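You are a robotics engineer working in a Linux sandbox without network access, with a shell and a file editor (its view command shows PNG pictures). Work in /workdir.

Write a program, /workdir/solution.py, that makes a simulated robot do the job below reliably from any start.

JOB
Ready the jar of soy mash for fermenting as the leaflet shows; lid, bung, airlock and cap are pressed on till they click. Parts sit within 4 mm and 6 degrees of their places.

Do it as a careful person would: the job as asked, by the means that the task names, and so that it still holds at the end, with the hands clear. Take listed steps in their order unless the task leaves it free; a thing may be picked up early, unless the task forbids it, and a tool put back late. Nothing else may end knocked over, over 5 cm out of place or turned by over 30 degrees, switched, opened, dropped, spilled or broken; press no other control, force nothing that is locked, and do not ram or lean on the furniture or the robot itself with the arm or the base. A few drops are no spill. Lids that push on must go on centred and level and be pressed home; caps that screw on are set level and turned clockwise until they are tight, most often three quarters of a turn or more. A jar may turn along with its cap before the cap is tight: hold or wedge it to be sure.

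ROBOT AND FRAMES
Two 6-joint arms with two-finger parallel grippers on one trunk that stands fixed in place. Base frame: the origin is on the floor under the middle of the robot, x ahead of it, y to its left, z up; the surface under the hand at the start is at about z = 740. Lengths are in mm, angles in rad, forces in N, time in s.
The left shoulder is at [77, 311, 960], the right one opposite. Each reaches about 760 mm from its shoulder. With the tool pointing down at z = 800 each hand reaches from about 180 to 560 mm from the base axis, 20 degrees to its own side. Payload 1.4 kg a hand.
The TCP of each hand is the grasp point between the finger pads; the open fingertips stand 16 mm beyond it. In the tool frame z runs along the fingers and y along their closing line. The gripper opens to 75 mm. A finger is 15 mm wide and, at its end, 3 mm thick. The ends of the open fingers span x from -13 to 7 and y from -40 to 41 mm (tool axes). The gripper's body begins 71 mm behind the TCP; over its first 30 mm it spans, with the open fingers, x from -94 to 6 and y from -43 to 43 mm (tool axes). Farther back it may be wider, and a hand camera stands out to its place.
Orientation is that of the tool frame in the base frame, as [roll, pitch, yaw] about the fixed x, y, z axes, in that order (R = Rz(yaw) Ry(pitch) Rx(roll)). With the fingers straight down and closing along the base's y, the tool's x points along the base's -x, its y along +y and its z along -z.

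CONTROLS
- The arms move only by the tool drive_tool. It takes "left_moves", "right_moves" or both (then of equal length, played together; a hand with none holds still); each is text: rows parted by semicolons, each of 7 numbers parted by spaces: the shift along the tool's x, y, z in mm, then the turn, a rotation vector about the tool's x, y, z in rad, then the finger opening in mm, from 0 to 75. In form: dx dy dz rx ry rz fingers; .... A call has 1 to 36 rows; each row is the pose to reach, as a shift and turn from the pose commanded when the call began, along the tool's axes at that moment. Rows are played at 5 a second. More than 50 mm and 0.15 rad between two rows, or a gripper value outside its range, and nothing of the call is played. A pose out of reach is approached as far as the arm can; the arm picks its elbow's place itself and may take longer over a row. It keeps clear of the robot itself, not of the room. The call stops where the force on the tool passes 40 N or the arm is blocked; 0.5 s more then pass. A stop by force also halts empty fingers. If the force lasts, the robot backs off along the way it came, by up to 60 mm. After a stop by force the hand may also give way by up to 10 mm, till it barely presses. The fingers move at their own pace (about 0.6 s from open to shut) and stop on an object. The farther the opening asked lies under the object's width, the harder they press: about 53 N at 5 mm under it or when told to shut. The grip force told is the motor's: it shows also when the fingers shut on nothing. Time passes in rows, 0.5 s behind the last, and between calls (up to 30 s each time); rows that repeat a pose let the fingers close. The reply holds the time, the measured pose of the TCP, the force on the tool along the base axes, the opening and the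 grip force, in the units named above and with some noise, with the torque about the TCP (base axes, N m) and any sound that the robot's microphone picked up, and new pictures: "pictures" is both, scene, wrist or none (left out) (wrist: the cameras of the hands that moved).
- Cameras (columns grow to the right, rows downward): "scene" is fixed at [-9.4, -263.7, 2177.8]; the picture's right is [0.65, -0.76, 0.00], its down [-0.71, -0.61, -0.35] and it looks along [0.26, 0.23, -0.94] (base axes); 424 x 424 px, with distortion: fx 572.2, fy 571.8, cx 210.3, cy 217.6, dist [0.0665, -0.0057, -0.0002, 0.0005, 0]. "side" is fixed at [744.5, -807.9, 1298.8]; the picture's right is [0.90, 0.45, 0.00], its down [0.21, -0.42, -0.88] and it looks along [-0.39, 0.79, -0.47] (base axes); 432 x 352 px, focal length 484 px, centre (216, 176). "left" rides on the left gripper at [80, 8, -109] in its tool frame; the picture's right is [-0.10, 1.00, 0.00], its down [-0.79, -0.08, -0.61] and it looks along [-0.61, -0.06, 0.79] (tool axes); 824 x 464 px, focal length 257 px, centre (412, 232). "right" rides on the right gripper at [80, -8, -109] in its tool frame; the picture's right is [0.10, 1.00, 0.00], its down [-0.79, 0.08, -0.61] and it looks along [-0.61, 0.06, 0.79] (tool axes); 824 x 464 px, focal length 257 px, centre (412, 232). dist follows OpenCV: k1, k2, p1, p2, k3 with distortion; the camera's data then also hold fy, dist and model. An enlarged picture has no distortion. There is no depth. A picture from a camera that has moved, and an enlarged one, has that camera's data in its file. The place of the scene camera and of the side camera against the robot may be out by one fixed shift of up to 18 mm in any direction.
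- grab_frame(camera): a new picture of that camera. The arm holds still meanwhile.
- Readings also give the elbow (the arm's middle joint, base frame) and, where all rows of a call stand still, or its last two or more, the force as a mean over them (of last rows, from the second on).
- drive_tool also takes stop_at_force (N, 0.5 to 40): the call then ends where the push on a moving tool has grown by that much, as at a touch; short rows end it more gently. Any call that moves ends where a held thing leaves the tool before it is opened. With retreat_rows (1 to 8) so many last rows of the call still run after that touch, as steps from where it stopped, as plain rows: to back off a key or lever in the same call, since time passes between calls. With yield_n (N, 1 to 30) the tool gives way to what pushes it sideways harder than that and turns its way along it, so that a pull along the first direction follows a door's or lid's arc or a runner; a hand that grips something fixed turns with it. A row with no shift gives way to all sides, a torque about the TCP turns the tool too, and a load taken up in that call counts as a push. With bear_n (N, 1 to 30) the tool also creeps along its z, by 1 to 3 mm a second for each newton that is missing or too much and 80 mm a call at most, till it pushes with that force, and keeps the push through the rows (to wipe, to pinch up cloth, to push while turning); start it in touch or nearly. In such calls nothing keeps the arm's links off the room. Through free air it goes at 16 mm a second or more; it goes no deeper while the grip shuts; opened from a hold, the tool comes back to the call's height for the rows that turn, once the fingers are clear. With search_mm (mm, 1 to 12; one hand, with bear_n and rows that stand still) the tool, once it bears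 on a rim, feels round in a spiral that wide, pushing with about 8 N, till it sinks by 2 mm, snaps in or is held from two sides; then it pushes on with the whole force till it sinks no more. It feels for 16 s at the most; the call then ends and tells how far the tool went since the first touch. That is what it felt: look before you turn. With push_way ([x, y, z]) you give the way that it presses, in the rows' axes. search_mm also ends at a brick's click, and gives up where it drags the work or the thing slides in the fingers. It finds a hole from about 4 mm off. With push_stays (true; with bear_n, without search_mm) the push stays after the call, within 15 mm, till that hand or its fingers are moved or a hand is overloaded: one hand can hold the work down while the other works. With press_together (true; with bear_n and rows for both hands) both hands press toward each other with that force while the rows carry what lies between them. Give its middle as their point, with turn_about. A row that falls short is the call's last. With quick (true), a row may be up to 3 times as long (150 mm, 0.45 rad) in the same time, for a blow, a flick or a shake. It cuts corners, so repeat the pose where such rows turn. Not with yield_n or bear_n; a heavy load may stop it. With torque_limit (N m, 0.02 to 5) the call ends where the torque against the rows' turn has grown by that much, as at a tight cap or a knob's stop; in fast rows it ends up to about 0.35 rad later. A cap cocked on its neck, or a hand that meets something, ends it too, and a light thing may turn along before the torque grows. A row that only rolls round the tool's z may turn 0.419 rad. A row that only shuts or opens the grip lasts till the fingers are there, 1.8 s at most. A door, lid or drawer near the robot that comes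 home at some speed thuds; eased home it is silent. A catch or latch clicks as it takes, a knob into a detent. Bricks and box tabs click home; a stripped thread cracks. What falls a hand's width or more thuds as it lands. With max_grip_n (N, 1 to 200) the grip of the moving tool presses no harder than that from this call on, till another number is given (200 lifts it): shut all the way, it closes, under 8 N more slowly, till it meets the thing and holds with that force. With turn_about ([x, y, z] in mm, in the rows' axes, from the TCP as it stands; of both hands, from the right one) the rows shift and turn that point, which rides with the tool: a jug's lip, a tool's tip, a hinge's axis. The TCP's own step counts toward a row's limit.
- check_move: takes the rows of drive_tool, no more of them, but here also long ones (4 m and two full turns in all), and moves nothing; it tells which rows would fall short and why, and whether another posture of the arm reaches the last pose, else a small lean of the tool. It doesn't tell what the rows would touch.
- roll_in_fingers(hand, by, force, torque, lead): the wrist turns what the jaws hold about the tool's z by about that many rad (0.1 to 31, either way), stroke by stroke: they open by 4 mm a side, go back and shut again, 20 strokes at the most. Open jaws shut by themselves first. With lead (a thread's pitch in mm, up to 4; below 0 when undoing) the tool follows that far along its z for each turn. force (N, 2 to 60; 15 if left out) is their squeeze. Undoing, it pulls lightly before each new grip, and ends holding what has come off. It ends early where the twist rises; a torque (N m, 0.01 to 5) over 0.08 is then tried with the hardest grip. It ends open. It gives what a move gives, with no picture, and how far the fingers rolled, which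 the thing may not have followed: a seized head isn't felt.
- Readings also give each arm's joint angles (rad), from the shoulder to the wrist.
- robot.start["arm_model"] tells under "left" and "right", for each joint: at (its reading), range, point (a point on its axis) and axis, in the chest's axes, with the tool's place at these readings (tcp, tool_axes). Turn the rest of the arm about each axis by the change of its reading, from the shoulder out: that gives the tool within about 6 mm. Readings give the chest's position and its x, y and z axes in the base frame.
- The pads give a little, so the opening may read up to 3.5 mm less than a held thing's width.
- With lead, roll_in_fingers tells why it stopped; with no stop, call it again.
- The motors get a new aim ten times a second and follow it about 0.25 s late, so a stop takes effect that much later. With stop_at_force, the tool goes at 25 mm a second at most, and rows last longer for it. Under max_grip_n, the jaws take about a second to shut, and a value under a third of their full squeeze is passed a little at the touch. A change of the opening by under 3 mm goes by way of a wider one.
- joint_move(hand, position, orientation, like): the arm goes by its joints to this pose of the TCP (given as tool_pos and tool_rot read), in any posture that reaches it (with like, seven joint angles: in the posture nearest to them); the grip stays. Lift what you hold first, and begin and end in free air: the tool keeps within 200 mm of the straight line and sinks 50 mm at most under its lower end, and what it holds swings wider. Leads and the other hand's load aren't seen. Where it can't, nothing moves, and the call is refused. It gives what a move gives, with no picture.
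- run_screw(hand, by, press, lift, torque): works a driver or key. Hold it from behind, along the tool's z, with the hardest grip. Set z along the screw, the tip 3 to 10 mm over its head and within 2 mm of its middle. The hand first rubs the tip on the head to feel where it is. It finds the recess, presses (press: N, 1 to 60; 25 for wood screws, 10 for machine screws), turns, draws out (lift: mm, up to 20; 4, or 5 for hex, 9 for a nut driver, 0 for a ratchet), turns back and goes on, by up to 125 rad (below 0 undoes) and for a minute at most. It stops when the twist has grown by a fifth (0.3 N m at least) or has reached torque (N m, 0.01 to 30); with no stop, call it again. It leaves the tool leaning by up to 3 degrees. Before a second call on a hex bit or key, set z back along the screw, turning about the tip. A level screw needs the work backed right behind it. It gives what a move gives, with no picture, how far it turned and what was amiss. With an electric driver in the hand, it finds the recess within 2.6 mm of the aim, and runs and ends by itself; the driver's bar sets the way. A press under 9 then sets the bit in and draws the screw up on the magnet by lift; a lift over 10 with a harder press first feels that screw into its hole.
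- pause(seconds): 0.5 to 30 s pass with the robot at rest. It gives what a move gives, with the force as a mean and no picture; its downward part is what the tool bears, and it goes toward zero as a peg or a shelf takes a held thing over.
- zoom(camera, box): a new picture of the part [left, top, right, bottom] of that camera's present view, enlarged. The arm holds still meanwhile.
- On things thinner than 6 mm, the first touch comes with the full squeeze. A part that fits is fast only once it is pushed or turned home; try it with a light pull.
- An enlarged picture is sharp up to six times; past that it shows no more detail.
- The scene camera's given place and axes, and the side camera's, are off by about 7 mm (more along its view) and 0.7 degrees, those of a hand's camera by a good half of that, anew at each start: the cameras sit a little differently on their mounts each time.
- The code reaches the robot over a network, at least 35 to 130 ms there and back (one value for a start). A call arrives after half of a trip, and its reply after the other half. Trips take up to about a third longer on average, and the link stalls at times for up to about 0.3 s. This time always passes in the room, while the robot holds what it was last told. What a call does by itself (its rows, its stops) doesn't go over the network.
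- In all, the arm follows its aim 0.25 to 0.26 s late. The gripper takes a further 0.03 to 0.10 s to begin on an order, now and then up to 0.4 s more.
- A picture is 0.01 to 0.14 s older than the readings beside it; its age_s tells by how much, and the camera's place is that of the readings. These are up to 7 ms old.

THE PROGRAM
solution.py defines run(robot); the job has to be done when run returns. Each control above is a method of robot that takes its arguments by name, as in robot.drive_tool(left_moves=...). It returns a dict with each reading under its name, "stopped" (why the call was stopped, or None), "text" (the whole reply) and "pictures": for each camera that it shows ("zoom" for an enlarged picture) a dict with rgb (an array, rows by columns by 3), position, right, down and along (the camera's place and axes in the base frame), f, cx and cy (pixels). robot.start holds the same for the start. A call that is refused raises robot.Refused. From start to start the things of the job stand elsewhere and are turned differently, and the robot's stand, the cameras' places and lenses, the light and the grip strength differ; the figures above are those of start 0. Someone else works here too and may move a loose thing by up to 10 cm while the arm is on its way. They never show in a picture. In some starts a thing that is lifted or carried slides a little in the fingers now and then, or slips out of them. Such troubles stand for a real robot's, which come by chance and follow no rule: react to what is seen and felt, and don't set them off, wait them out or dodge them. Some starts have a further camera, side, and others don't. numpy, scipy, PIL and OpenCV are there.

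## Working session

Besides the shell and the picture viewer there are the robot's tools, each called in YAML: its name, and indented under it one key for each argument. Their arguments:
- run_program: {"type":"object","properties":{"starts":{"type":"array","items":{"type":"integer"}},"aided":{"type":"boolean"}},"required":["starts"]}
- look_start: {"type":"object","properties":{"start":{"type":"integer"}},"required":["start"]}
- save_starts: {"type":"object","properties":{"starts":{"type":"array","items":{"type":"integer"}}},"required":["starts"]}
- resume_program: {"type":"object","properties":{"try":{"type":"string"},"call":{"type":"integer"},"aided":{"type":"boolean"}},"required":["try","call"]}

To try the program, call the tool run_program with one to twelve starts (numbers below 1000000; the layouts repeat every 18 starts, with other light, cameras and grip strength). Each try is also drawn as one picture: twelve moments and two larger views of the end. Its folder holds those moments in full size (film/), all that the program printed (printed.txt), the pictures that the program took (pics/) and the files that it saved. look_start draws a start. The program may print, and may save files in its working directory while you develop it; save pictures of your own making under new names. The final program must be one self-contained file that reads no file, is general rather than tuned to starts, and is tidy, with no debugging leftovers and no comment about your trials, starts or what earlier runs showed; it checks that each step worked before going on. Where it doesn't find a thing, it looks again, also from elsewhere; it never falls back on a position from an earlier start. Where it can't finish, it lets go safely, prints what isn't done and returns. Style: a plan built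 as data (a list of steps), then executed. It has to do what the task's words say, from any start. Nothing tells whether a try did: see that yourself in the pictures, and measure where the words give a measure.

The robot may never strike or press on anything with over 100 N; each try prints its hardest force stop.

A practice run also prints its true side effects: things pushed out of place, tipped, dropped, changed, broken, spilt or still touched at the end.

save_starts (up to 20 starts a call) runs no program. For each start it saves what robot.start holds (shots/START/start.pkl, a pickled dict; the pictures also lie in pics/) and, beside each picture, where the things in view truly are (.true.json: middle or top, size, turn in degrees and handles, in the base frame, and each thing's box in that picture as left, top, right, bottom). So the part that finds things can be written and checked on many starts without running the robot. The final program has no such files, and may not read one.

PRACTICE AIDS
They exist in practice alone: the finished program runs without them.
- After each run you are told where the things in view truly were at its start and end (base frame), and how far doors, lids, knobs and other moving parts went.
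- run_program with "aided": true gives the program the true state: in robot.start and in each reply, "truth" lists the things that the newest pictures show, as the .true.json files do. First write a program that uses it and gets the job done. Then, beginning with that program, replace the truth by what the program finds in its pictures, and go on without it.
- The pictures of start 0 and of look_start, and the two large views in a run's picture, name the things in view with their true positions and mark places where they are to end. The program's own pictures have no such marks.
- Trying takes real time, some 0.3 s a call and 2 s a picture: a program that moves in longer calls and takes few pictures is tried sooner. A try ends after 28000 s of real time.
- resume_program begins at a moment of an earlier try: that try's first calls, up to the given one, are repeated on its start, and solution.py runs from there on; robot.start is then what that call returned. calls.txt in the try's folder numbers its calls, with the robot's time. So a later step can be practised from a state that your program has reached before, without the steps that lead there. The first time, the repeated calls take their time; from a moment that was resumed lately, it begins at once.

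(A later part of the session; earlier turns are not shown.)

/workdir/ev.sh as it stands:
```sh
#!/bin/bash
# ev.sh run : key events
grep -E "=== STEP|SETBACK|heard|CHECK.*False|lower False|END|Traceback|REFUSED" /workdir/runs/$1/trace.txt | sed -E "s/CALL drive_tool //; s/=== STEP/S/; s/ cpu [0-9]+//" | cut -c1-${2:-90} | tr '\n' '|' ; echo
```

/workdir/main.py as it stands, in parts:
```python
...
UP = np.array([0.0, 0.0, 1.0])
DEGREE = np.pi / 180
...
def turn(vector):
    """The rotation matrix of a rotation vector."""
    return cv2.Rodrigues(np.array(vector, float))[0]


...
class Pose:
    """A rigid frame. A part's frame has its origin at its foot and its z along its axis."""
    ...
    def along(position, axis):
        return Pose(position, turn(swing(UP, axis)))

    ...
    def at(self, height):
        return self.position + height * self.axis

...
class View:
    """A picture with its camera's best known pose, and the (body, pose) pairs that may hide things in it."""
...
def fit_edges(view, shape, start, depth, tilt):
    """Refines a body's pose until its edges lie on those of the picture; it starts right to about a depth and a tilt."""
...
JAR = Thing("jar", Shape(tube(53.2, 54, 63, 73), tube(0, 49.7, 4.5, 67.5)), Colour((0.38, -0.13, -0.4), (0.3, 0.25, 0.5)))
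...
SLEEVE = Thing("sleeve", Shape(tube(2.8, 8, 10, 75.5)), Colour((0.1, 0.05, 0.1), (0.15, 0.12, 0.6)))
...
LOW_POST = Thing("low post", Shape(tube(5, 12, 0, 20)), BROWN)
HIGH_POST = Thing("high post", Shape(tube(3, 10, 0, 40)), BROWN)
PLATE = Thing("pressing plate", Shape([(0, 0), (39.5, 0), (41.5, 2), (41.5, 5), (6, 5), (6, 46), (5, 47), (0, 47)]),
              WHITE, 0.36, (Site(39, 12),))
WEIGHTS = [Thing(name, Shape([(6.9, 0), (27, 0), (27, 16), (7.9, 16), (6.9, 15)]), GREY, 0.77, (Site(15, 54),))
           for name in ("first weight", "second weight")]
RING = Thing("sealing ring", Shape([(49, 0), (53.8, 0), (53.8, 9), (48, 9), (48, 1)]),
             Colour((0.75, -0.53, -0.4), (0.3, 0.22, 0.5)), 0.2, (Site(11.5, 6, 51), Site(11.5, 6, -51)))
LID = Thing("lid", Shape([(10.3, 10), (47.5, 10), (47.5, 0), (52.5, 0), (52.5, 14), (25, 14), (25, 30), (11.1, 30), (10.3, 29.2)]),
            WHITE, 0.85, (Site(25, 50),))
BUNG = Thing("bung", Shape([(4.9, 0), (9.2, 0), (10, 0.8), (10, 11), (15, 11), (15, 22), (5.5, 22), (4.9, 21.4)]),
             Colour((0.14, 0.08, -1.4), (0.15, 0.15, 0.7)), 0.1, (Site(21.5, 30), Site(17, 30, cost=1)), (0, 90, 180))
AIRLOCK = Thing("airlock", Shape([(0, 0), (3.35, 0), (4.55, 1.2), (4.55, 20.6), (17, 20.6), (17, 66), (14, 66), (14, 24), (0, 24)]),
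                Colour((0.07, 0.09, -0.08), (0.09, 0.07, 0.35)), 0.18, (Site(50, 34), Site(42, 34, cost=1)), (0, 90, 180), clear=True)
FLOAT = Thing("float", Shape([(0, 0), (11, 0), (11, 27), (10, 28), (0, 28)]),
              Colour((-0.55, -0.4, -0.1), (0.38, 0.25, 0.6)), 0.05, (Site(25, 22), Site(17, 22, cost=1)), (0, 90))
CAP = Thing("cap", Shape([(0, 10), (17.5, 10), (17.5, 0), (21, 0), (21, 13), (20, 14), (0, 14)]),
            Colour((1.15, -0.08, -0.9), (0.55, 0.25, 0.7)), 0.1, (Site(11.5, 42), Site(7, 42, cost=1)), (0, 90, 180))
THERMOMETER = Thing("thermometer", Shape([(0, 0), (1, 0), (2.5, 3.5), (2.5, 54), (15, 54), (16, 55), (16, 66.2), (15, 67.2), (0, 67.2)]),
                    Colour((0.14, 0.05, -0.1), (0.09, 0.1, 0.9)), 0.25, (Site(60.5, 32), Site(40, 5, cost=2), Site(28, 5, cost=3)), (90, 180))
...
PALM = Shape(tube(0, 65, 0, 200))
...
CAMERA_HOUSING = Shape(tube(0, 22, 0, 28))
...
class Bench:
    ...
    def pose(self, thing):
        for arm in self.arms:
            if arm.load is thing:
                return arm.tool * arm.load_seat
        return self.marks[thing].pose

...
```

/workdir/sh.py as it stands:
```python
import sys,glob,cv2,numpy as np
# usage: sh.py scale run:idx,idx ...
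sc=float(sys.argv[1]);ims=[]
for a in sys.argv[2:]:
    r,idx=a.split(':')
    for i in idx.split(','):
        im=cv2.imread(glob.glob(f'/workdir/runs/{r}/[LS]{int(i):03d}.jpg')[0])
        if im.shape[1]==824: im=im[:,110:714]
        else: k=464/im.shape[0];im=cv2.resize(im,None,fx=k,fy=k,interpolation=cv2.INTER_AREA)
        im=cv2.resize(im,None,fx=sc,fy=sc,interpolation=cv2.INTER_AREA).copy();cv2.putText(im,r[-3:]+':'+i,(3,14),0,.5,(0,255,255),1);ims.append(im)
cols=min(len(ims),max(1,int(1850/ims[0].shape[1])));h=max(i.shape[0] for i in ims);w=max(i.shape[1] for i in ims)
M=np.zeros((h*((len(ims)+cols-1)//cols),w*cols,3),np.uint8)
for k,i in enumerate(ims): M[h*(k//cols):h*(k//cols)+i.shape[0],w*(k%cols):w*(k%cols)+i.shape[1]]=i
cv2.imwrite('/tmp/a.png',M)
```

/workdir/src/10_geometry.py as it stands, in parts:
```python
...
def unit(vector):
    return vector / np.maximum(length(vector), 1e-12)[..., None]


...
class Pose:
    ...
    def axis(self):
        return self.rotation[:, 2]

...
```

View /tmp/a.png

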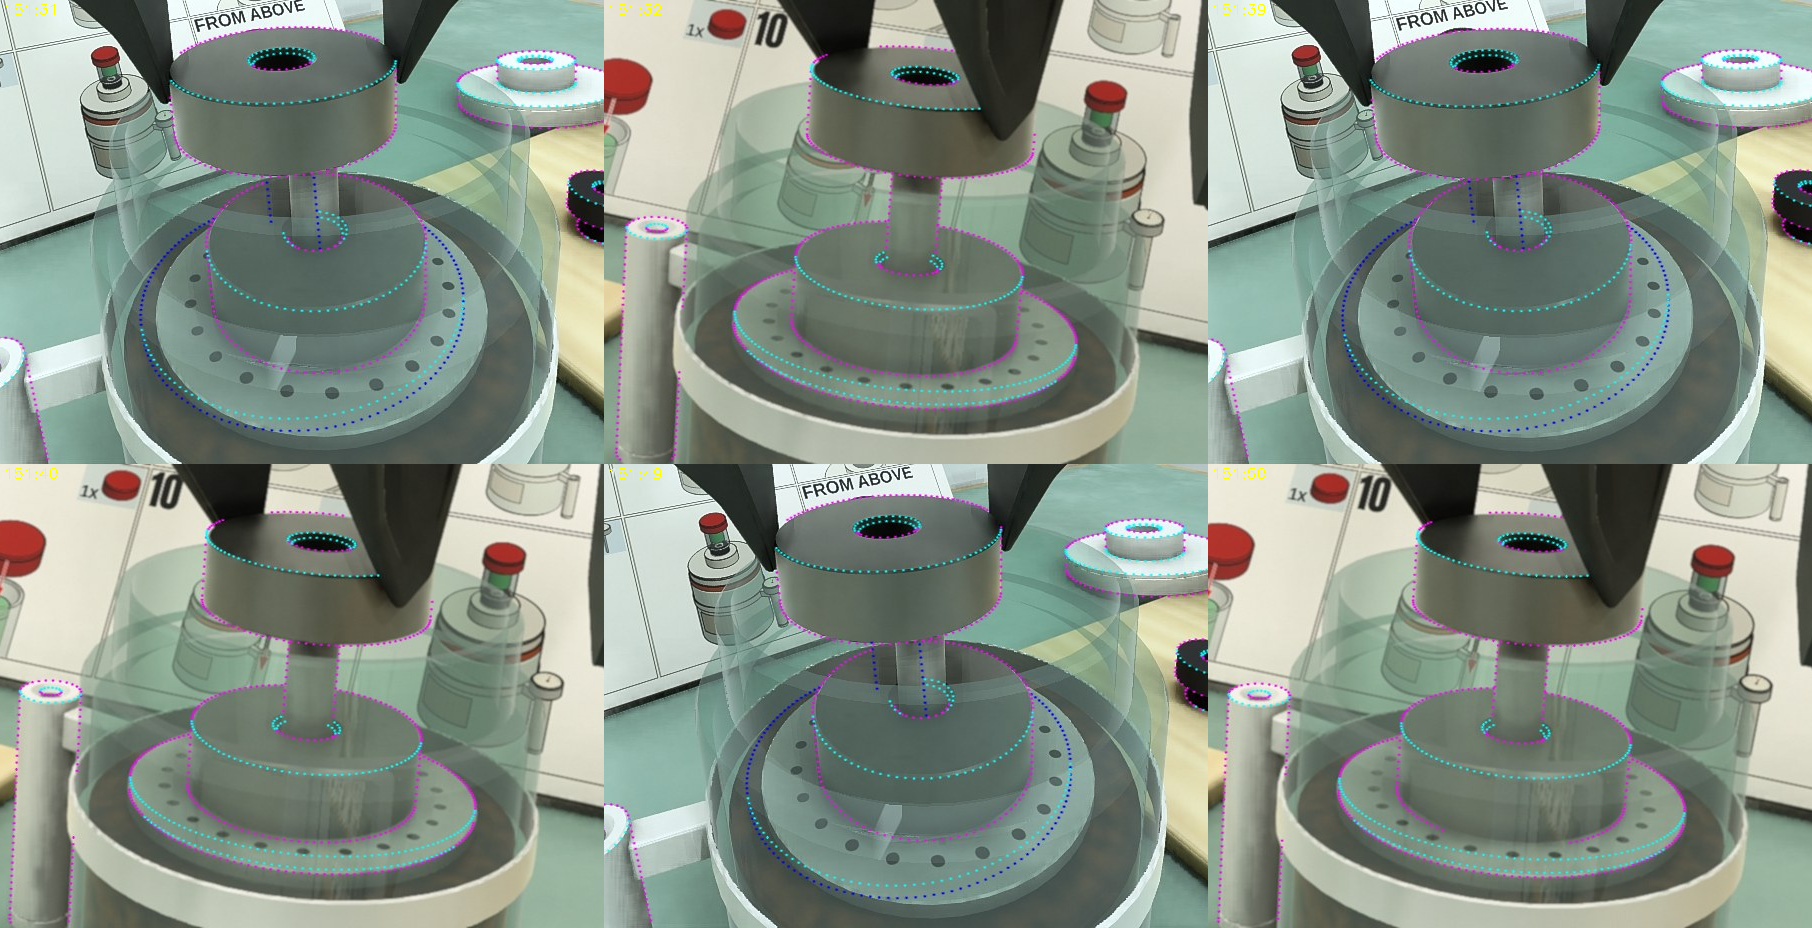

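```bash
cd /workdir && cat > t17.py <<'E'
from ld import *
import re
# per picture: plate match vs weight match
for run in sys.argv[1:]:
    for p in sorted(glob.glob(f'runs/{run}/L*.pkl')):
        try: L=pickle.load(open(p,'rb'))
        except Exception as e: print(e);break
        d={e['name']:e for e in L[1:]}
        if 'pressing plate' in d and any('weight' in e['name'] for e in L[1:3]):
            m=d['pressing plate']['match'];w=[e for e in L[1:3] if 'weight' in e['name']][0]['match']
            if w.pose.position[2]<850 or w.pose.position[2]>885: continue
            ray=unit((m.pose.position-L[0]['pose'].position)*[1,1,0]);ac=np.cross(UP,ray)
            sd=np.sqrt(m.covariance.diagonal())
            print(p[-12:-4],'q%.2f'%m.quality,'tilt along %.1f across %.1f'%(m.pose.axis@ray*57,m.pose.axis@ac*57),'sd tilt %.2f'%(sd[3:5].max()*57),'w-stem across %.1f along %.1f'%((w.pose.position-m.pose.at(47))@ac,(w.pose.position-m.pose.at(47))@ray),'foot-across %.1f'%((w.pose.position-m.pose.position)@ac),'z %.1f'%m.pose.position[2])
E
python3 t17.py 034_start151 034_start154 | head -70
```

```text
151/L018 q0.87 tilt along -0.7 across 0.1 sd tilt 0.58 w-stem across -0.5 along -2.1 foot-across -0.4 z 805.5
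151/L019 q0.83 tilt along -0.2 across 0.1 sd tilt 0.24 w-stem across 3.3 along 0.8 foot-across 3.4 z 804.2
151/L020 q0.89 tilt along -0.5 across 0.1 sd tilt 0.40 w-stem across 0.5 along 0.8 foot-across 0.6 z 805.4
151/L021 q0.75 tilt along -0.2 across 0.0 sd tilt 0.18 w-stem across 0.7 along 3.9 foot-across 0.7 z 804.1
151/L022 q0.88 tilt along -0.5 across 0.1 sd tilt 0.45 w-stem across 0.4 along 0.7 foot-across 0.5 z 805.2
151/L023 q0.74 tilt along -0.2 across 0.0 sd tilt 0.17 w-stem across 0.7 along 3.6 foot-across 0.7 z 804.1
151/L029 q0.90 tilt along -0.4 across 0.0 sd tilt 0.41 w-stem across 1.3 along 0.9 foot-across 1.3 z 805.3
151/L030 q0.73 tilt along 3.3 across -0.1 sd tilt 3.09 w-stem across 1.5 along -2.8 foot-across 1.5 z 804.5
151/L031 q0.81 tilt along 2.1 across 0.2 sd tilt 1.94 w-stem across 6.5 along 3.6 foot-across 6.6 z 805.2
151/L032 q0.70 tilt along 3.4 across -0.0 sd tilt 3.19 w-stem across 0.1 along 5.1 foot-across 0.1 z 804.6
151/L033 q0.82 tilt along 2.1 across 0.1 sd tilt 1.86 w-stem across 5.7 along 2.6 foot-across 5.8 z 805.0
151/L034 q0.70 tilt along 3.3 across -0.0 sd tilt 3.14 w-stem across 1.4 along 5.1 foot-across 1.4 z 804.7
151/L035 q0.89 tilt along -0.5 across -0.0 sd tilt 0.45 w-stem across 6.8 along 7.0 foot-across 6.8 z 804.5
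151/L036 q0.73 tilt along 3.3 across -0.0 sd tilt 3.10 w-stem across 0.1 along 5.8 foot-across 0.1 z 804.5
151/L037 q0.80 tilt along 2.0 across 0.0 sd tilt 1.75 w-stem across 6.3 along 5.0 foot-across 6.4 z 805.2
151/L038 q0.67 tilt along 3.4 across 0.1 sd tilt 3.15 w-stem across -0.9 along 4.9 foot-across -0.8 z 804.5
151/L039 q0.82 tilt along 2.1 across 0.0 sd tilt 1.84 w-stem across 6.8 along 4.1 foot-across 6.8 z 805.4
151/L040 q0.67 tilt along 3.4 across 0.1 sd tilt 3.13 w-stem across 0.3 along 5.9 foot-across 0.3 z 804.3
151/L041 q0.85 tilt along 2.0 across 0.1 sd tilt 1.79 w-stem across 7.0 along 3.7 foot-across 7.0 z 805.4
151/L042 q0.71 tilt along 3.3 across 0.0 sd tilt 3.09 w-stem across 1.2 along 6.6 foot-across 1.2 z 804.5
151/L043 q0.82 tilt along 2.0 across 0.1 sd tilt 1.75 w-stem across 6.4 along 3.6 foot-across 6.5 z 805.4
151/L044 q0.72 tilt along 3.3 across 0.0 sd tilt 3.07 w-stem across 0.3 along 4.9 foot-across 0.3 z 804.3
151/L045 q0.82 tilt along 2.0 across 0.0 sd tilt 1.73 w-stem across 5.9 along 4.5 foot-across 5.9 z 805.2
151/L046 q0.72 tilt along 3.3 across 0.1 sd tilt 3.07 w-stem across -0.5 along 5.7 foot-across -0.4 z 804.2
151/L047 q0.88 tilt along -0.5 across -0.0 sd tilt 0.43 w-stem across 8.4 along 7.3 foot-across 8.4 z 804.9
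151/L048 q0.71 tilt along 3.3 across 0.1 sd tilt 3.09 w-stem across 0.8 along 7.0 foot-across 0.9 z 804.1
151/L049 q0.88 tilt along -0.4 across 0.1 sd tilt 0.31 w-stem across 6.9 along 7.7 foot-across 7.0 z 805.1
151/L050 q0.70 tilt along 3.3 across 0.1 sd tilt 3.08 w-stem across -0.1 along 5.9 foot-across -0.0 z 803.9
151/L051 q0.90 tilt along -0.4 across 0.1 sd tilt 0.32 w-stem across 6.7 along 9.0 foot-across 6.8 z 804.9
151/L052 q0.79 tilt along -0.2 across 0.1 sd tilt 0.25 w-stem across -0.8 along 13.1 foot-across -0.7 z 804.1
151/L053 q0.82 tilt along 2.0 across 0.1 sd tilt 1.83 w-stem across -1.6 along -1.4 foot-across -1.5 z 805.0
151/L054 q0.74 tilt along -0.2 across 0.1 sd tilt 0.22 w-stem across -1.1 along 0.7 foot-across -1.0 z 804.0
151/L055 q0.80 tilt along 2.1 across -0.0 sd tilt 1.83 w-stem across 1.6 along -1.3 foot-across 1.6 z 805.4
151/L056 q0.74 tilt along -0.2 across 0.1 sd tilt 0.24 w-stem across 1.0 along 4.5 foot-across 1.1 z 804.0
151/L057 q0.80 tilt along 2.0 across -0.0 sd tilt 1.80 w-stem across -0.2 along -1.0 foot-across -0.2 z 805.3
151/L058 q0.75 tilt along -0.1 across 0.2 sd tilt 0.19 w-stem across -0.3 along 1.8 foot-across -0.2 z 804.0
154/L020 q0.84 tilt along -0.8 across 0.2 sd tilt 0.68 w-stem across 0.2 along 2.0 foot-across 0.4 z 806.6
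154/L021 q0.64 tilt along 2.2 across 0.3 sd tilt 2.23 w-stem across -0.3 along -1.5 foot-across -0.0 z 807.4
154/L022 q0.78 tilt along 1.5 across 0.3 sd tilt 1.43 w-stem across 5.0 along -5.0 foot-across 5.3 z 806.2
154/L023 q0.64 tilt along 2.2 across -0.2 sd tilt 2.17 w-stem across -0.3 along 2.9 foot-across -0.4 z 806.4
154/L024 q0.80 tilt along 1.4 across 0.4 sd tilt 1.32 w-stem across 4.2 along -4.5 foot-across 4.5 z 806.1
154/L025 q0.63 tilt along 2.1 across -0.2 sd tilt 2.08 w-stem across -0.2 along 1.2 foot-across -0.3 z 805.4
154/L026 q0.83 tilt along 1.3 across 0.3 sd tilt 1.23 w-stem across 3.9 along -6.2 foot-across 4.2 z 806.4
154/L027 q0.71 tilt along -0.3 across -0.1 sd tilt 0.31 w-stem across 1.7 along 9.0 foot-across 1.6 z 805.8
154/L028 q0.86 tilt along -0.6 across 0.2 sd tilt 0.56 w-stem across -0.4 along 2.2 foot-across -0.3 z 805.5
154/L029 q0.67 tilt along -0.3 across -0.1 sd tilt 0.30 w-stem across 0.0 along 1.7 foot-across -0.1 z 805.7
154/L033 q0.86 tilt along -0.6 across 0.4 sd tilt 0.66 w-stem across -1.5 along 3.9 foot-across -1.2 z 805.6
154/L034 q0.72 tilt along 3.2 across -0.1 sd tilt 3.19 w-stem across -0.6 along -4.0 foot-across -0.7 z 806.1
154/L035 q0.70 tilt along 1.5 across 0.9 sd tilt 1.74 w-stem across 3.9 along -4.6 foot-across 4.6 z 806.3
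154/L036 q0.71 tilt along 3.3 across -0.2 sd tilt 3.28 w-stem across 0.5 along 4.1 foot-across 0.4 z 806.0
154/L037 q0.70 tilt along 1.4 across 1.0 sd tilt 1.72 w-stem across 4.8 along -4.5 foot-across 5.6 z 806.6
154/L038 q0.73 tilt along 3.3 across -0.1 sd tilt 3.34 w-stem across 0.1 along 4.6 foot-across 0.0 z 805.8
154/L039 q0.68 tilt along 1.1 across 1.2 sd tilt 1.66 w-stem across 4.7 along -5.3 foot-across 5.7 z 806.9
154/L040 q0.69 tilt along 3.2 across -0.3 sd tilt 3.08 w-stem across 1.0 along 6.8 foot-across 0.8 z 806.6
154/L041 q0.69 tilt along 1.6 across 0.9 sd tilt 1.80 w-stem across 3.9 along -3.3 foot-across 4.6 z 806.3
154/L042 q0.72 tilt along 3.3 across -0.1 sd tilt 3.32 w-stem across -0.4 along 3.3 foot-across -0.5 z 806.0
154/L043 q0.67 tilt along 1.1 across 1.1 sd tilt 1.21 w-stem across 3.7 along -3.6 foot-across 4.6 z 806.6
154/L044 q0.64 tilt along 3.3 across -0.2 sd tilt 3.24 w-stem across 0.2 along 4.4 foot-across 0.1 z 806.6
154/L045 q0.87 tilt along -0.6 across 0.3 sd tilt 0.60 w-stem across 1.7 along -0.7 foot-across 2.0 z 805.3
154/L046 q0.69 tilt along 3.3 across -0.1 sd tilt 3.32 w-stem across 1.1 along 1.4 foot-across 1.0 z 806.2
154/L047 q0.69 tilt along 1.5 across 0.8 sd tilt 1.68 w-stem across 3.5 along -2.9 foot-across 4.1 z 806.4
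154/L048 q0.68 tilt along 3.3 across -0.1 sd tilt 3.35 w-stem across -0.2 along 2.9 foot-across -0.4 z 806.2
```

```bash
cd /workdir && awk '/STEP 9/{f=1} f' runs/034_start145/trace.txt | sed -n '9,200p' | grep -v "CALL\|survey\|STEP" | sed -E 's/; (lid|jar|ng ring|g plate|gh post|ow post|bung|float|airlock|cap| weight|!)[^;]*//g' | cut -c1-125 | head -70
```

```text
[663 1528] SETBACK the right arm did not get there (out of reach)
[680 1542] plan thermometer right STAGE c9.6 h28 ph-132 [ 278. -208.  787.] az77 p48 -> [ 280. -267.  764.] az-90 p42
[682 1580] look L178 r mometer q0.94 d[0.3 0.2 0.3]
[682 1580]        mometer vsTruth [-14.4   3.3  -0.1] tilt 179.6/180.0
[685 1589] settle n=1 [0.4 0.6 0.7 0.  0.1 0. ]
[686 1590] fingers 0 -> 3.5 tool [ 277.8 -209.   786.3] F [ 0.4 -0.9 -0.4]
[687 1592] comes_loose True [-0.2  0.6 16.4]
[692 1607] fingers 24 -> 23.6 tool [ 280.8 -265.   765.5] F [-0.1  0.2  1.2]
[694 1610] fingers 75 -> 75.0 tool [ 280.9 -265.4  790.5] F [ 0.1 -0.7 -0.5]
[694 1610] plan thermometer right final c1.9 h60 ph48 [ 281. -312.  764.] az90 p42 -> [ 523. -118.  865.] az60 p48
[697 1626] look L179 r mometer q0.54 d[-0.1 -2.2 -9.5]
[697 1626]        mometer vsTruth [-18.5  -6.3  -1.9] tilt 89.5/76.0
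[697 1626] plan thermometer right final c3.9 h60 ph54 [ 279. -314.  756.] az90 p36 -> [ 523. -118.  865.] az60 p54
[699 1638] look L180 r mometer q0.49 d[ 0.3 -0.2 -1.6]
[699 1638]        mometer vsTruth [-18.2  -6.5  -3.5] tilt 89.5/76.0
[713 1660] settle n=12 [ 0.1 -1.8 -4.2 -2.2  0.3  0.5]
[714 1661] fingers 0 -> 30.1 tool [ 280.  -312.6  758.4] F [-0.9  0.3 -0.2]
[715 1663] comes_loose True [-0.7  0.4 15.8]
[716 1665] SETBACK the right arm did not get there (stopped in row 7 (right hand): the held thing left the tool; the commande
[718 1668] fingers 0 -> 0.4 tool [ 279.3 -311.8  799. ] F [ 0.2 -1.   0. ]
[719 1669] fingers 8 -> 8.1 tool [ 279.3 -311.9  799. ] F [-0.4  0.5 -0.3]
[721 1671] fingers 75 -> 75.3 tool [ 280.3 -312.4  809. ] F [ 0.  -1.  -0.7]
[735 1678] plan thermometer right final c1.7 h60 ph42 [ 259. -296.  763.] az72 p41 -> [ 523. -117.  866.] az60 p42
[737 1701] look L182 r mometer q0.74 d[-1.2 -3.2 -7.4]
[737 1701]        mometer vsTruth [-12.9   2.1  -1.3] tilt 78.3/76.0
[737 1701] plan thermometer right final c2.0 h60 ph42 [ 258. -297.  762.] az67 p37 -> [ 523. -118.  866.] az60 p42
[739 1711] look L183 r mometer q0.81 d[-0.4 -0.5 -0.2]
[739 1711]        mometer vsTruth [-13.2   1.6  -1.5] tilt 78.2/76.0
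[742 1719] settle n=1 [-0.1  0.5  0.4 -0.2 -0.3  0. ]
[743 1721] fingers 0 -> 30.7 tool [ 257.7 -298.4  761. ] F [ 0.2 -0.6 -0.5]
[744 1723] comes_loose True [-1.2  1.1 16.2]
[750 1745] look L184 r mometer q0.91 d[-1.8 -0.6  3. ]; sleeve q0.91 d[-0.1 -0.1  0.3]
[750 1745]        mometer vsTruth [-14.1   5.5   1.1] tilt 1.4/2.0
[750 1745]        sleeve 
[751 1745] look L185 l mometer q0.92 d[-0.6 -1.2  1.2]; sleeve q0.92 d[ 0.1  0.4 -0.6]
[751 1745]    held-vs-entry [-1.  -3.3 29.4  1.8 -0.4]
[756 1767] settle n=3 [-0.   0.2 -0.9 -0.4  0.  -0.1]
[757 1767] look L186 r mometer q0.89 d[-0.6  0.5 -0.1]; sleeve q0.87 d[-0.  -0.3 -0.1]
[757 1767]        mometer vsTruth [-14.9   3.7   1.7] tilt 0.3/1.0
[757 1767]        sleeve 
[758 1767] look L187 l mometer q0.92 d[0.1 0.3 0.2]; sleeve q0.88 d[-0.1  0.1  0. ]
[758 1767]    held-vs-entry [-0.5  0.8  4.1  0.5  0.2]
[767 1786] settle n=9 [-0.5  0.1 -1.1 -0.1  0.   0.2]
[768 1786] look L188 r mometer q0.85 d[-0.  -0.3 -0.7]; sleeve q0.87 d[-0. -0. -0.]
[768 1786]        mometer vsTruth [-14.8   5.    1.2] tilt 0.4/1.0
[768 1786]        sleeve 
[769 1786] look L189 l mometer q0.88 d[-0.1 -0.1  0.4]; sleeve q0.88 d[-0.   0.1  0. ]
[769 1786]    held-vs-entry [ 0.4 -0.6  3.8  0.1  0.1]
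[770 1796] settle n=1 [ 0.2  0.1 -0.6 -0.3 -0.1 -0.2]
[771 1796] look L190 r mometer q0.89 d[-0.1  0.1 -0. ]; sleeve q0.87 d[ 0.  -0.1 -0.1]
[771 1796]        mometer vsTruth [-14.6   4.3   1.4] tilt 0.2/1.0
[771 1796]        sleeve 
[772 1796] look L191 l mometer q0.89 d[0.  0.3 0.2]; sleeve q0.88 d[-0.1  0.1  0. ]
[772 1796]    held-vs-entry [-0.3  0.3  3.9  0.4  0.1]
[773 1808] dip 8.0 moved [-0.5 -0.  -7.5] F [-1.5  0.   0.4]
[774 1812] lower True vs seat [-0.  -1.   8.3  0.2  0.3] F [ 1.9  0.5 -0.5]
[775 1813] fingers 39 -> 38.5 tool [ 525.3 -115.1  833.7] F [-0.1  0.4  0.3]
[777 1817] fingers 75 -> 75.0 tool [ 524.4 -115.1  891.8] F [-0.1 -0.4 -0.8]
[778 1817] look L192 l mometer q0.87 d[ 0.1 -0.6  1.3]; sleeve q0.89 d[ 0.  0. -0.]
[779 1817] look L193 r mometer q0.90 d[-0.5 -0.3 -0.1]; sleeve q0.97 d[ 0.  -0.  -0.1]
[779 1817]        mometer vsTruth [-15.5   4.5   2. ] tilt 0.6/0.0
[779 1817]        sleeve 
[779 1817] CHECK thermometer () True [-0.4 -1.   1.3 -0.3  0.5]
[782 1841] END real 4020 cpu 836
```

```bash
cd /workdir && awk '/STEP 9/{f=1} f' runs/034_start149/trace.txt | grep -v "CALL\|survey\|STEP\|vsTruth" | sed -E 's/; (lid|jar|ng ring|g plate|gh post|ow post|bung|float|airlock|cap| weight|!)[^;]*//g' | cut -c1-115 | grep -v "settle\|fingers" | head -64
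```

```text
[658 1565] plan thermometer right STAGE c18.1 h60 ph66 [ 646. -394.  766.] az28 p22 -> [ 308. -184.  766.] az-150 p
[661 1595] look L177 r mometer q0.87 d[-0.  -0.9 -6.1]
[661 1595] plan thermometer right STAGE c18.4 h60 ph60 [ 646. -392.  771.] az25 p18 -> [ 308. -184.  765.] az-150 p
[663 1608] look L178 r mometer q0.87 d[ 0.5 -0.2 -1.9]
[667 1620] comes_loose True [-1.5 -0.1 11. ]
[676 1656] plan thermometer left final c8.4 h60 ph54 [ 308. -181.  769.] az-130 p39 -> [577.  34. 864.] az-72 p54
[680 1682] look L179 l mometer q0.69 d[-5.6  3.9 -4.9]
[680 1682] plan thermometer left final c8.6 h60 ph54 [ 303. -178.  764.] az-130 p39 -> [577.  34. 864.] az-72 p54
[682 1692] look L180 l mometer q0.65 d[ 0.  -0.9  0.2]
[698 1718] comes_loose True [-0.8  1.4 10.9]
[703 1741] look L181 l mometer q0.90 d[-3.7  2.  -0.3]; sleeve q0.87 d[ 0.2 -0.2 -0.8]
[703 1741]        sleeve 
[704 1741] look L182 r mometer q0.83 d[-0.1  0.1  0.5]; sleeve q0.62 d[ 1.6 24.6  0.1]
[704 1741]    held-vs-entry [ -0.1 -25.2  20.4   0.4  -0.7]
[714 1765] look L183 l mometer q0.97 d[-0.7  0.5 -2.5]
[715 1765] look L184 r mometer q0.85 d[-0.3  3.6  2.3]; sleeve q0.53 d[-2.1 -6.2 -0. ]
[715 1765]    held-vs-entry [ 1.1  9.2  3.6 -0.5  0. ]
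[721 1780] look L185 l mometer q0.93 d[-0.3 -0.5 -0.7]; sleeve q0.59 d[-2.9 -9.3  1.9]
[721 1780]        sleeve 
[722 1780] look L186 r mometer q0.85 d[ 0.3 -1.7  0.1]; sleeve q0.54 d[ 0.1 -2.  -1.6]
[722 1780]    held-vs-entry [ 3.   9.1  3.5  1.1 -0.1]
[728 1795] look L187 l mometer q0.89 d[-0.2  0.1 -0.5]; sleeve q0.93 d[ 0.5 -0.6  0.4]
[728 1795]        sleeve 
[729 1795] look L188 r mometer q0.82 d[ 0.2 -0.3  0.5]; sleeve q0.55 d[ 0.  -0.6 -0.7]
[729 1795]    held-vs-entry [-0.3  0.7  2.6 -0.8 -0.1]
[733 1810] look L189 l mometer q0.94 d[-0.2  0.2 -0.6]; sleeve q0.94 d[ 0.5 -0.9  0.6]
[733 1810]        sleeve 
[734 1810] look L190 r mometer q0.73 d[ 0.3 -0.8  0.5]; sleeve q0.55 d[-0.2  0.1 -0.9]
[734 1810]    held-vs-entry [-0.3 -0.2  3.6 -1.5 -0.3]
[735 1820] dip 8.0 moved [ 0.8  0.  -2.4] F [-6.9  2.1  1.9]
[736 1822] dip 8.0 moved [ 0.9 -1.   0.2] F [-3.8  0.7  1.2]
[737 1824] dip 8.0 moved [ 0.5 -0.8 -0. ] F [-4.4  1.8  1.6]
[737 1824] lower False vs seat [ 2.5 -2.1 55.4 -1.7 -0.9] F [-4.4  1.8  1.6]
[738 1826] comes_loose True [ 0.8  0.3 12.4]
[740 1827] look L191 l mometer q0.92 d[ 1.   1.3 -0.8]; sleeve q0.91 d[ 0.3 -1.1  0.6]
[740 1827]        sleeve 
[741 1827] look L192 r mometer q0.80 d[0.1 0.1 0.5]; sleeve q0.58 d[ 6.2 25.7  0.1]
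[741 1827]    held-vs-entry [ -3.9 -21.6  10.5   0.1  -0.5]
[744 1841] look L193 l mometer q0.94 d[-0.9 -0.3 -0.4]
[745 1841] look L194 r mometer q0.84 d[0.  0.3 0.4]; sleeve q0.48 d[-0.7 -1.8  0. ]
[745 1841]    held-vs-entry [0.  2.1 1.6 0.7 0.1]
[751 1856] look L195 l mometer q0.93 d[ 0.1 -0.  -0.1]
[752 1856] look L196 r mometer q0.81 d[-0.2  0.3  0.3]; sleeve q0.51 d[0.6 0.9 0. ]
[752 1856]    held-vs-entry [-0.9 -0.7  3.1  0.3 -0. ]
[755 1868] look L197 l mometer q0.95 d[-0.3 -0.3 -0.2]
[756 1868] look L198 r mometer q0.83 d[ 0.4 -0.8  0.3]; sleeve q0.50 d[-0.4 -0.7  0. ]
[756 1868]    held-vs-entry [ 0.7 -0.7  3.5 -0.1 -0.2]
[767 1893] look L199 l mometer q0.94 d[ 0.   0.2 -0.3]
[768 1893] look L200 r mometer q0.86 d[-0.1  0.6  0.6]; sleeve q0.51 d[-0.1 -0.3 -0. ]
[768 1893]    held-vs-entry [ 0.3  1.1  3.4  0.1 -0.2]
[771 1907] look L201 l mometer q0.92 d[-0.2 -0.1 -0.7]
[772 1907] look L202 r mometer q0.89 d[ 0.2 -0.2  0.4]; sleeve q0.53 d[-0.2 -0.5 -0. ]
[772 1907]    held-vs-entry [-0.2  0.4  3.4 -0.1  0. ]
[773 1921] dip 8.0 moved [ -2.1  -0.3 -10.9] F [-2.1  0.5 -0.5]
[774 1926] lower True vs seat [ 0.1 -0.3  0.2 -0.1  0.1] F [ 2.2  0.2 -0.7]
[778 1931] look L203 l mometer q0.79 d[ -2.6  10.5 -10.5]
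[779 1931] look L204 r mometer q0.45 d[-1.2 11.5  9.4]
[780 1931] look L205 r mometer q0.50 d[ -0.4 -37.7  -8. ]
[781 1931] look L206 l mometer q0.70 d[ 0.8 35.8 -9.1]; sleeve q0.58 d[-8.1 12.8 -0. ]
[781 1931]        sleeve 
[781 1931] CHECK thermometer () False [  8.8 -14.9 -17.1   1.    0.6]
[781 1931] plan thermometer left final c1.7 h60 ph48 [583.  58. 812.] az-72 p47 -> [571.  73. 864.] az-48 p48
[783 1960] look L207 l mometer q0.88 d[-0.5  0.1 -1.9]
[787 1974] comes_loose True [-0.8  0.1 12. ]
```

```bash
cd /workdir && python3 sh.py 0.75 034_start149:181,182,184,190,179,180 034_start145:179,180
```

```text
(no output)
```

View /tmp/a.png

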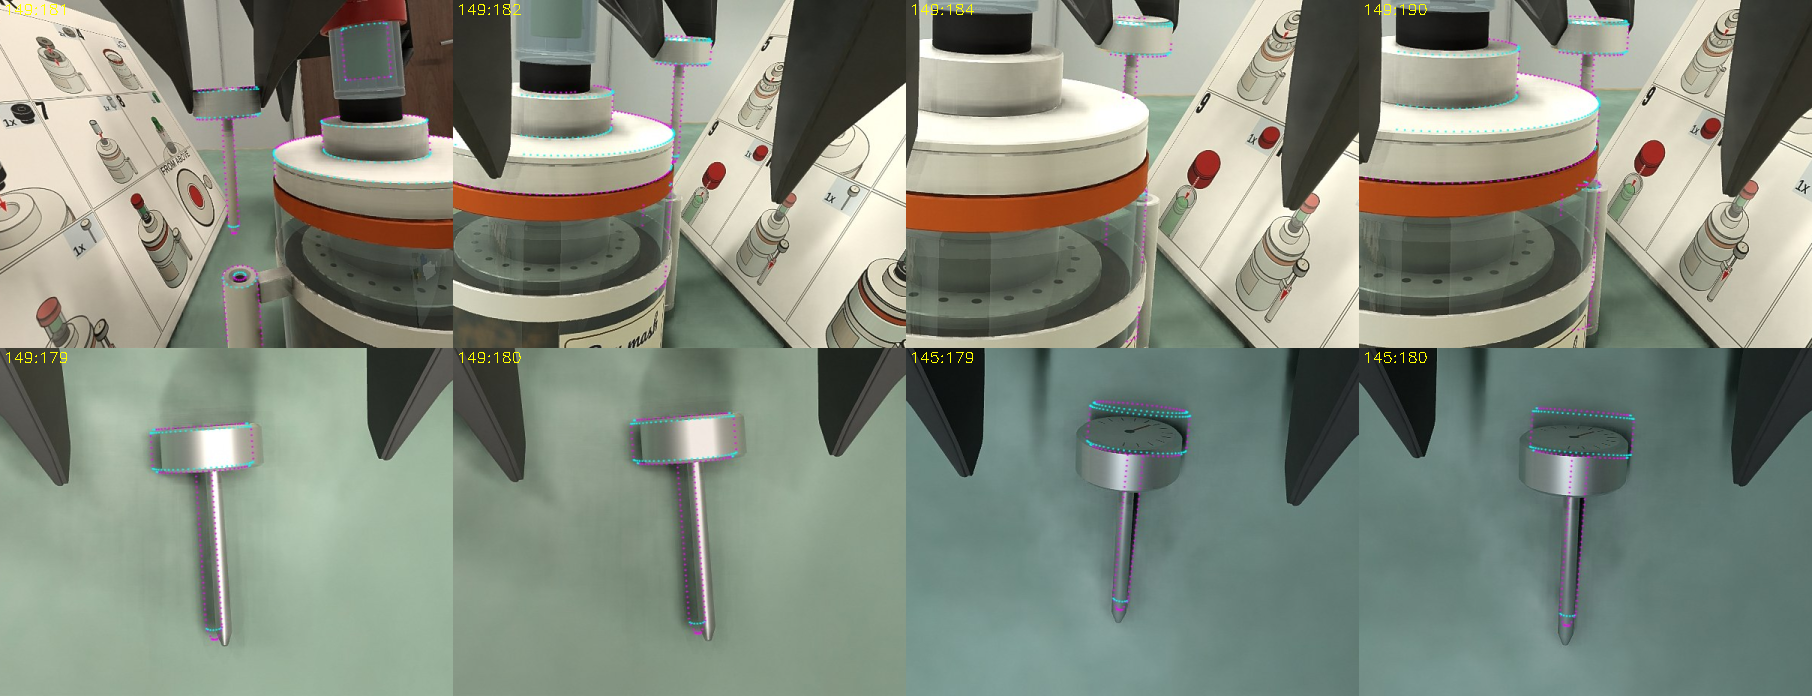

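```bash
cd /workdir
cat > t18.py <<'E'
from ld import *
import main
ALL={t.name:t for t in [JAR,SLEEVE,LOW_POST,HIGH_POST,PLATE,*WEIGHTS,RING,LID,BUNG,AIRLOCK,FLOAT,CAP,THERMOMETER]}
def load_look(p):
    L=pickle.load(open(p,'rb'));v=View.__new__(View);d=L[0]['pic']
    v.rgb=cv2.imdecode(d['rgb'],1);v.size=np.array(v.rgb.shape[1::-1]);v.focal=d['f'];v.centre=d['c'];v.pose=L[0]['pose']
    for e in L[1:]:
        e['screens']=[(b if isinstance(b,Fingers) else PALM if b=='PALM' else CAMERA_HOUSING if b=='CAM' else ALL[b].shape,q) for b,q in e['screens']]
    return v,L[1:]
def refit(v,e,f=None):
    v.screens=e['screens'];return (f or main.find_shape)(v,ALL[e['name']].shape,e['guess'],e['radius'],*e['tilt'])
if __name__=='__main__':
  for run,n in (('034_start149',179),('034_start149',180),('034_start145',179),('034_start145',180),('034_start145',182)):
    v,E=load_look(f'runs/{run}/L{n}.pkl');e=E[0];v.screens=e['screens'];sh=ALL[e['name']].shape
    print(run,n,e['name'],'r%.0f'%e['radius'],np.array(e['tilt']),'q%.2f'%e['match'].quality,'guess',e['guess'].at(33),'tilt %.0f'%(e['guess'].tilt/DEGREE))
    rng=np.random.default_rng(0);R=[];t0=time.time()
    for i in range(150):
        ax=turn(rng.normal(0,.12,3))@e['guess'].axis;p=Pose.along(e['guess'].at(33)+rng.normal(0,4,3)-33*ax,ax)
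        m=fit_edges(v,sh,p,*e['tilt']);R.append(m)
    R.sort(key=lambda m:-m.quality);print('   %.0f ms/fit'%((time.time()-t0)/.15),[round(m.quality,2) for m in R[:12]],R[0].pose.at(33),'tilt %.0f'%(R[0].pose.tilt/DEGREE))
E
python3 t18.py
```

```text
034_start149 179 thermometer r28 [8.07 0.15] q0.69 guess [ 279.56 -200.12  761.59] tilt 90
   171 ms/fit [np.float64(0.68), np.float64(0.6), np.float64(0.58), np.float64(0.57), np.float64(0.57), np.float64(0.57), np.float64(0.57), np.float64(0.56), np.float64(0.55), np.float64(0.54), np.float64(0.54), np.float64(0.54)] [ 274.1  -196.93  755.47] tilt 90
034_start149 180 thermometer r20 [5.86 0.07] q0.65 guess [ 274.12 -196.45  756.8 ] tilt 90
   179 ms/fit [np.float64(0.94), np.float64(0.93), np.float64(0.92), np.float64(0.72), np.float64(0.72), np.float64(0.71), np.float64(0.7), np.float64(0.66), np.float64(0.66), np.float64(0.64), np.float64(0.64), np.float64(0.63)] [ 274.42 -199.21  760.78] tilt 92
034_start145 179 thermometer r28 [8.08 0.15] q0.54 guess [ 280.56 -277.52  757.17] tilt 90
   169 ms/fit [np.float64(0.84), np.float64(0.83), np.float64(0.83), np.float64(0.66), np.float64(0.56), np.float64(0.56), np.float64(0.55), np.float64(0.54), np.float64(0.54), np.float64(0.54), np.float64(0.53), np.float64(0.53)] [ 280.83 -273.65  752.9 ] tilt 77
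034_start145 180 thermometer r21 [6.12 0.01] q0.49 guess [ 279.54 -279.67  748.06] tilt 89
   158 ms/fit [np.float64(0.59), np.float64(0.52), np.float64(0.52), np.float64(0.51), np.float64(0.48), np.float64(0.48), np.float64(0.47), np.float64(0.46), np.float64(0.46), np.float64(0.46), np.float64(0.45), np.float64(0.44)] [ 280.89 -279.59  760.06] tilt 93
034_start145 182 thermometer r24 [6.27 0.08] q0.74 guess [ 269.3  -262.54  753.28] tilt 83
   180 ms/fit [np.float64(0.77), np.float64(0.77), np.float64(0.74), np.float64(0.73), np.float64(0.73), np.float64(0.71), np.float64(0.6), np.float64(0.59), np.float64(0.54), np.float64(0.54), np.float64(0.53), np.float64(0.53)] [ 267.88 -266.09  753.36] tilt 77
```

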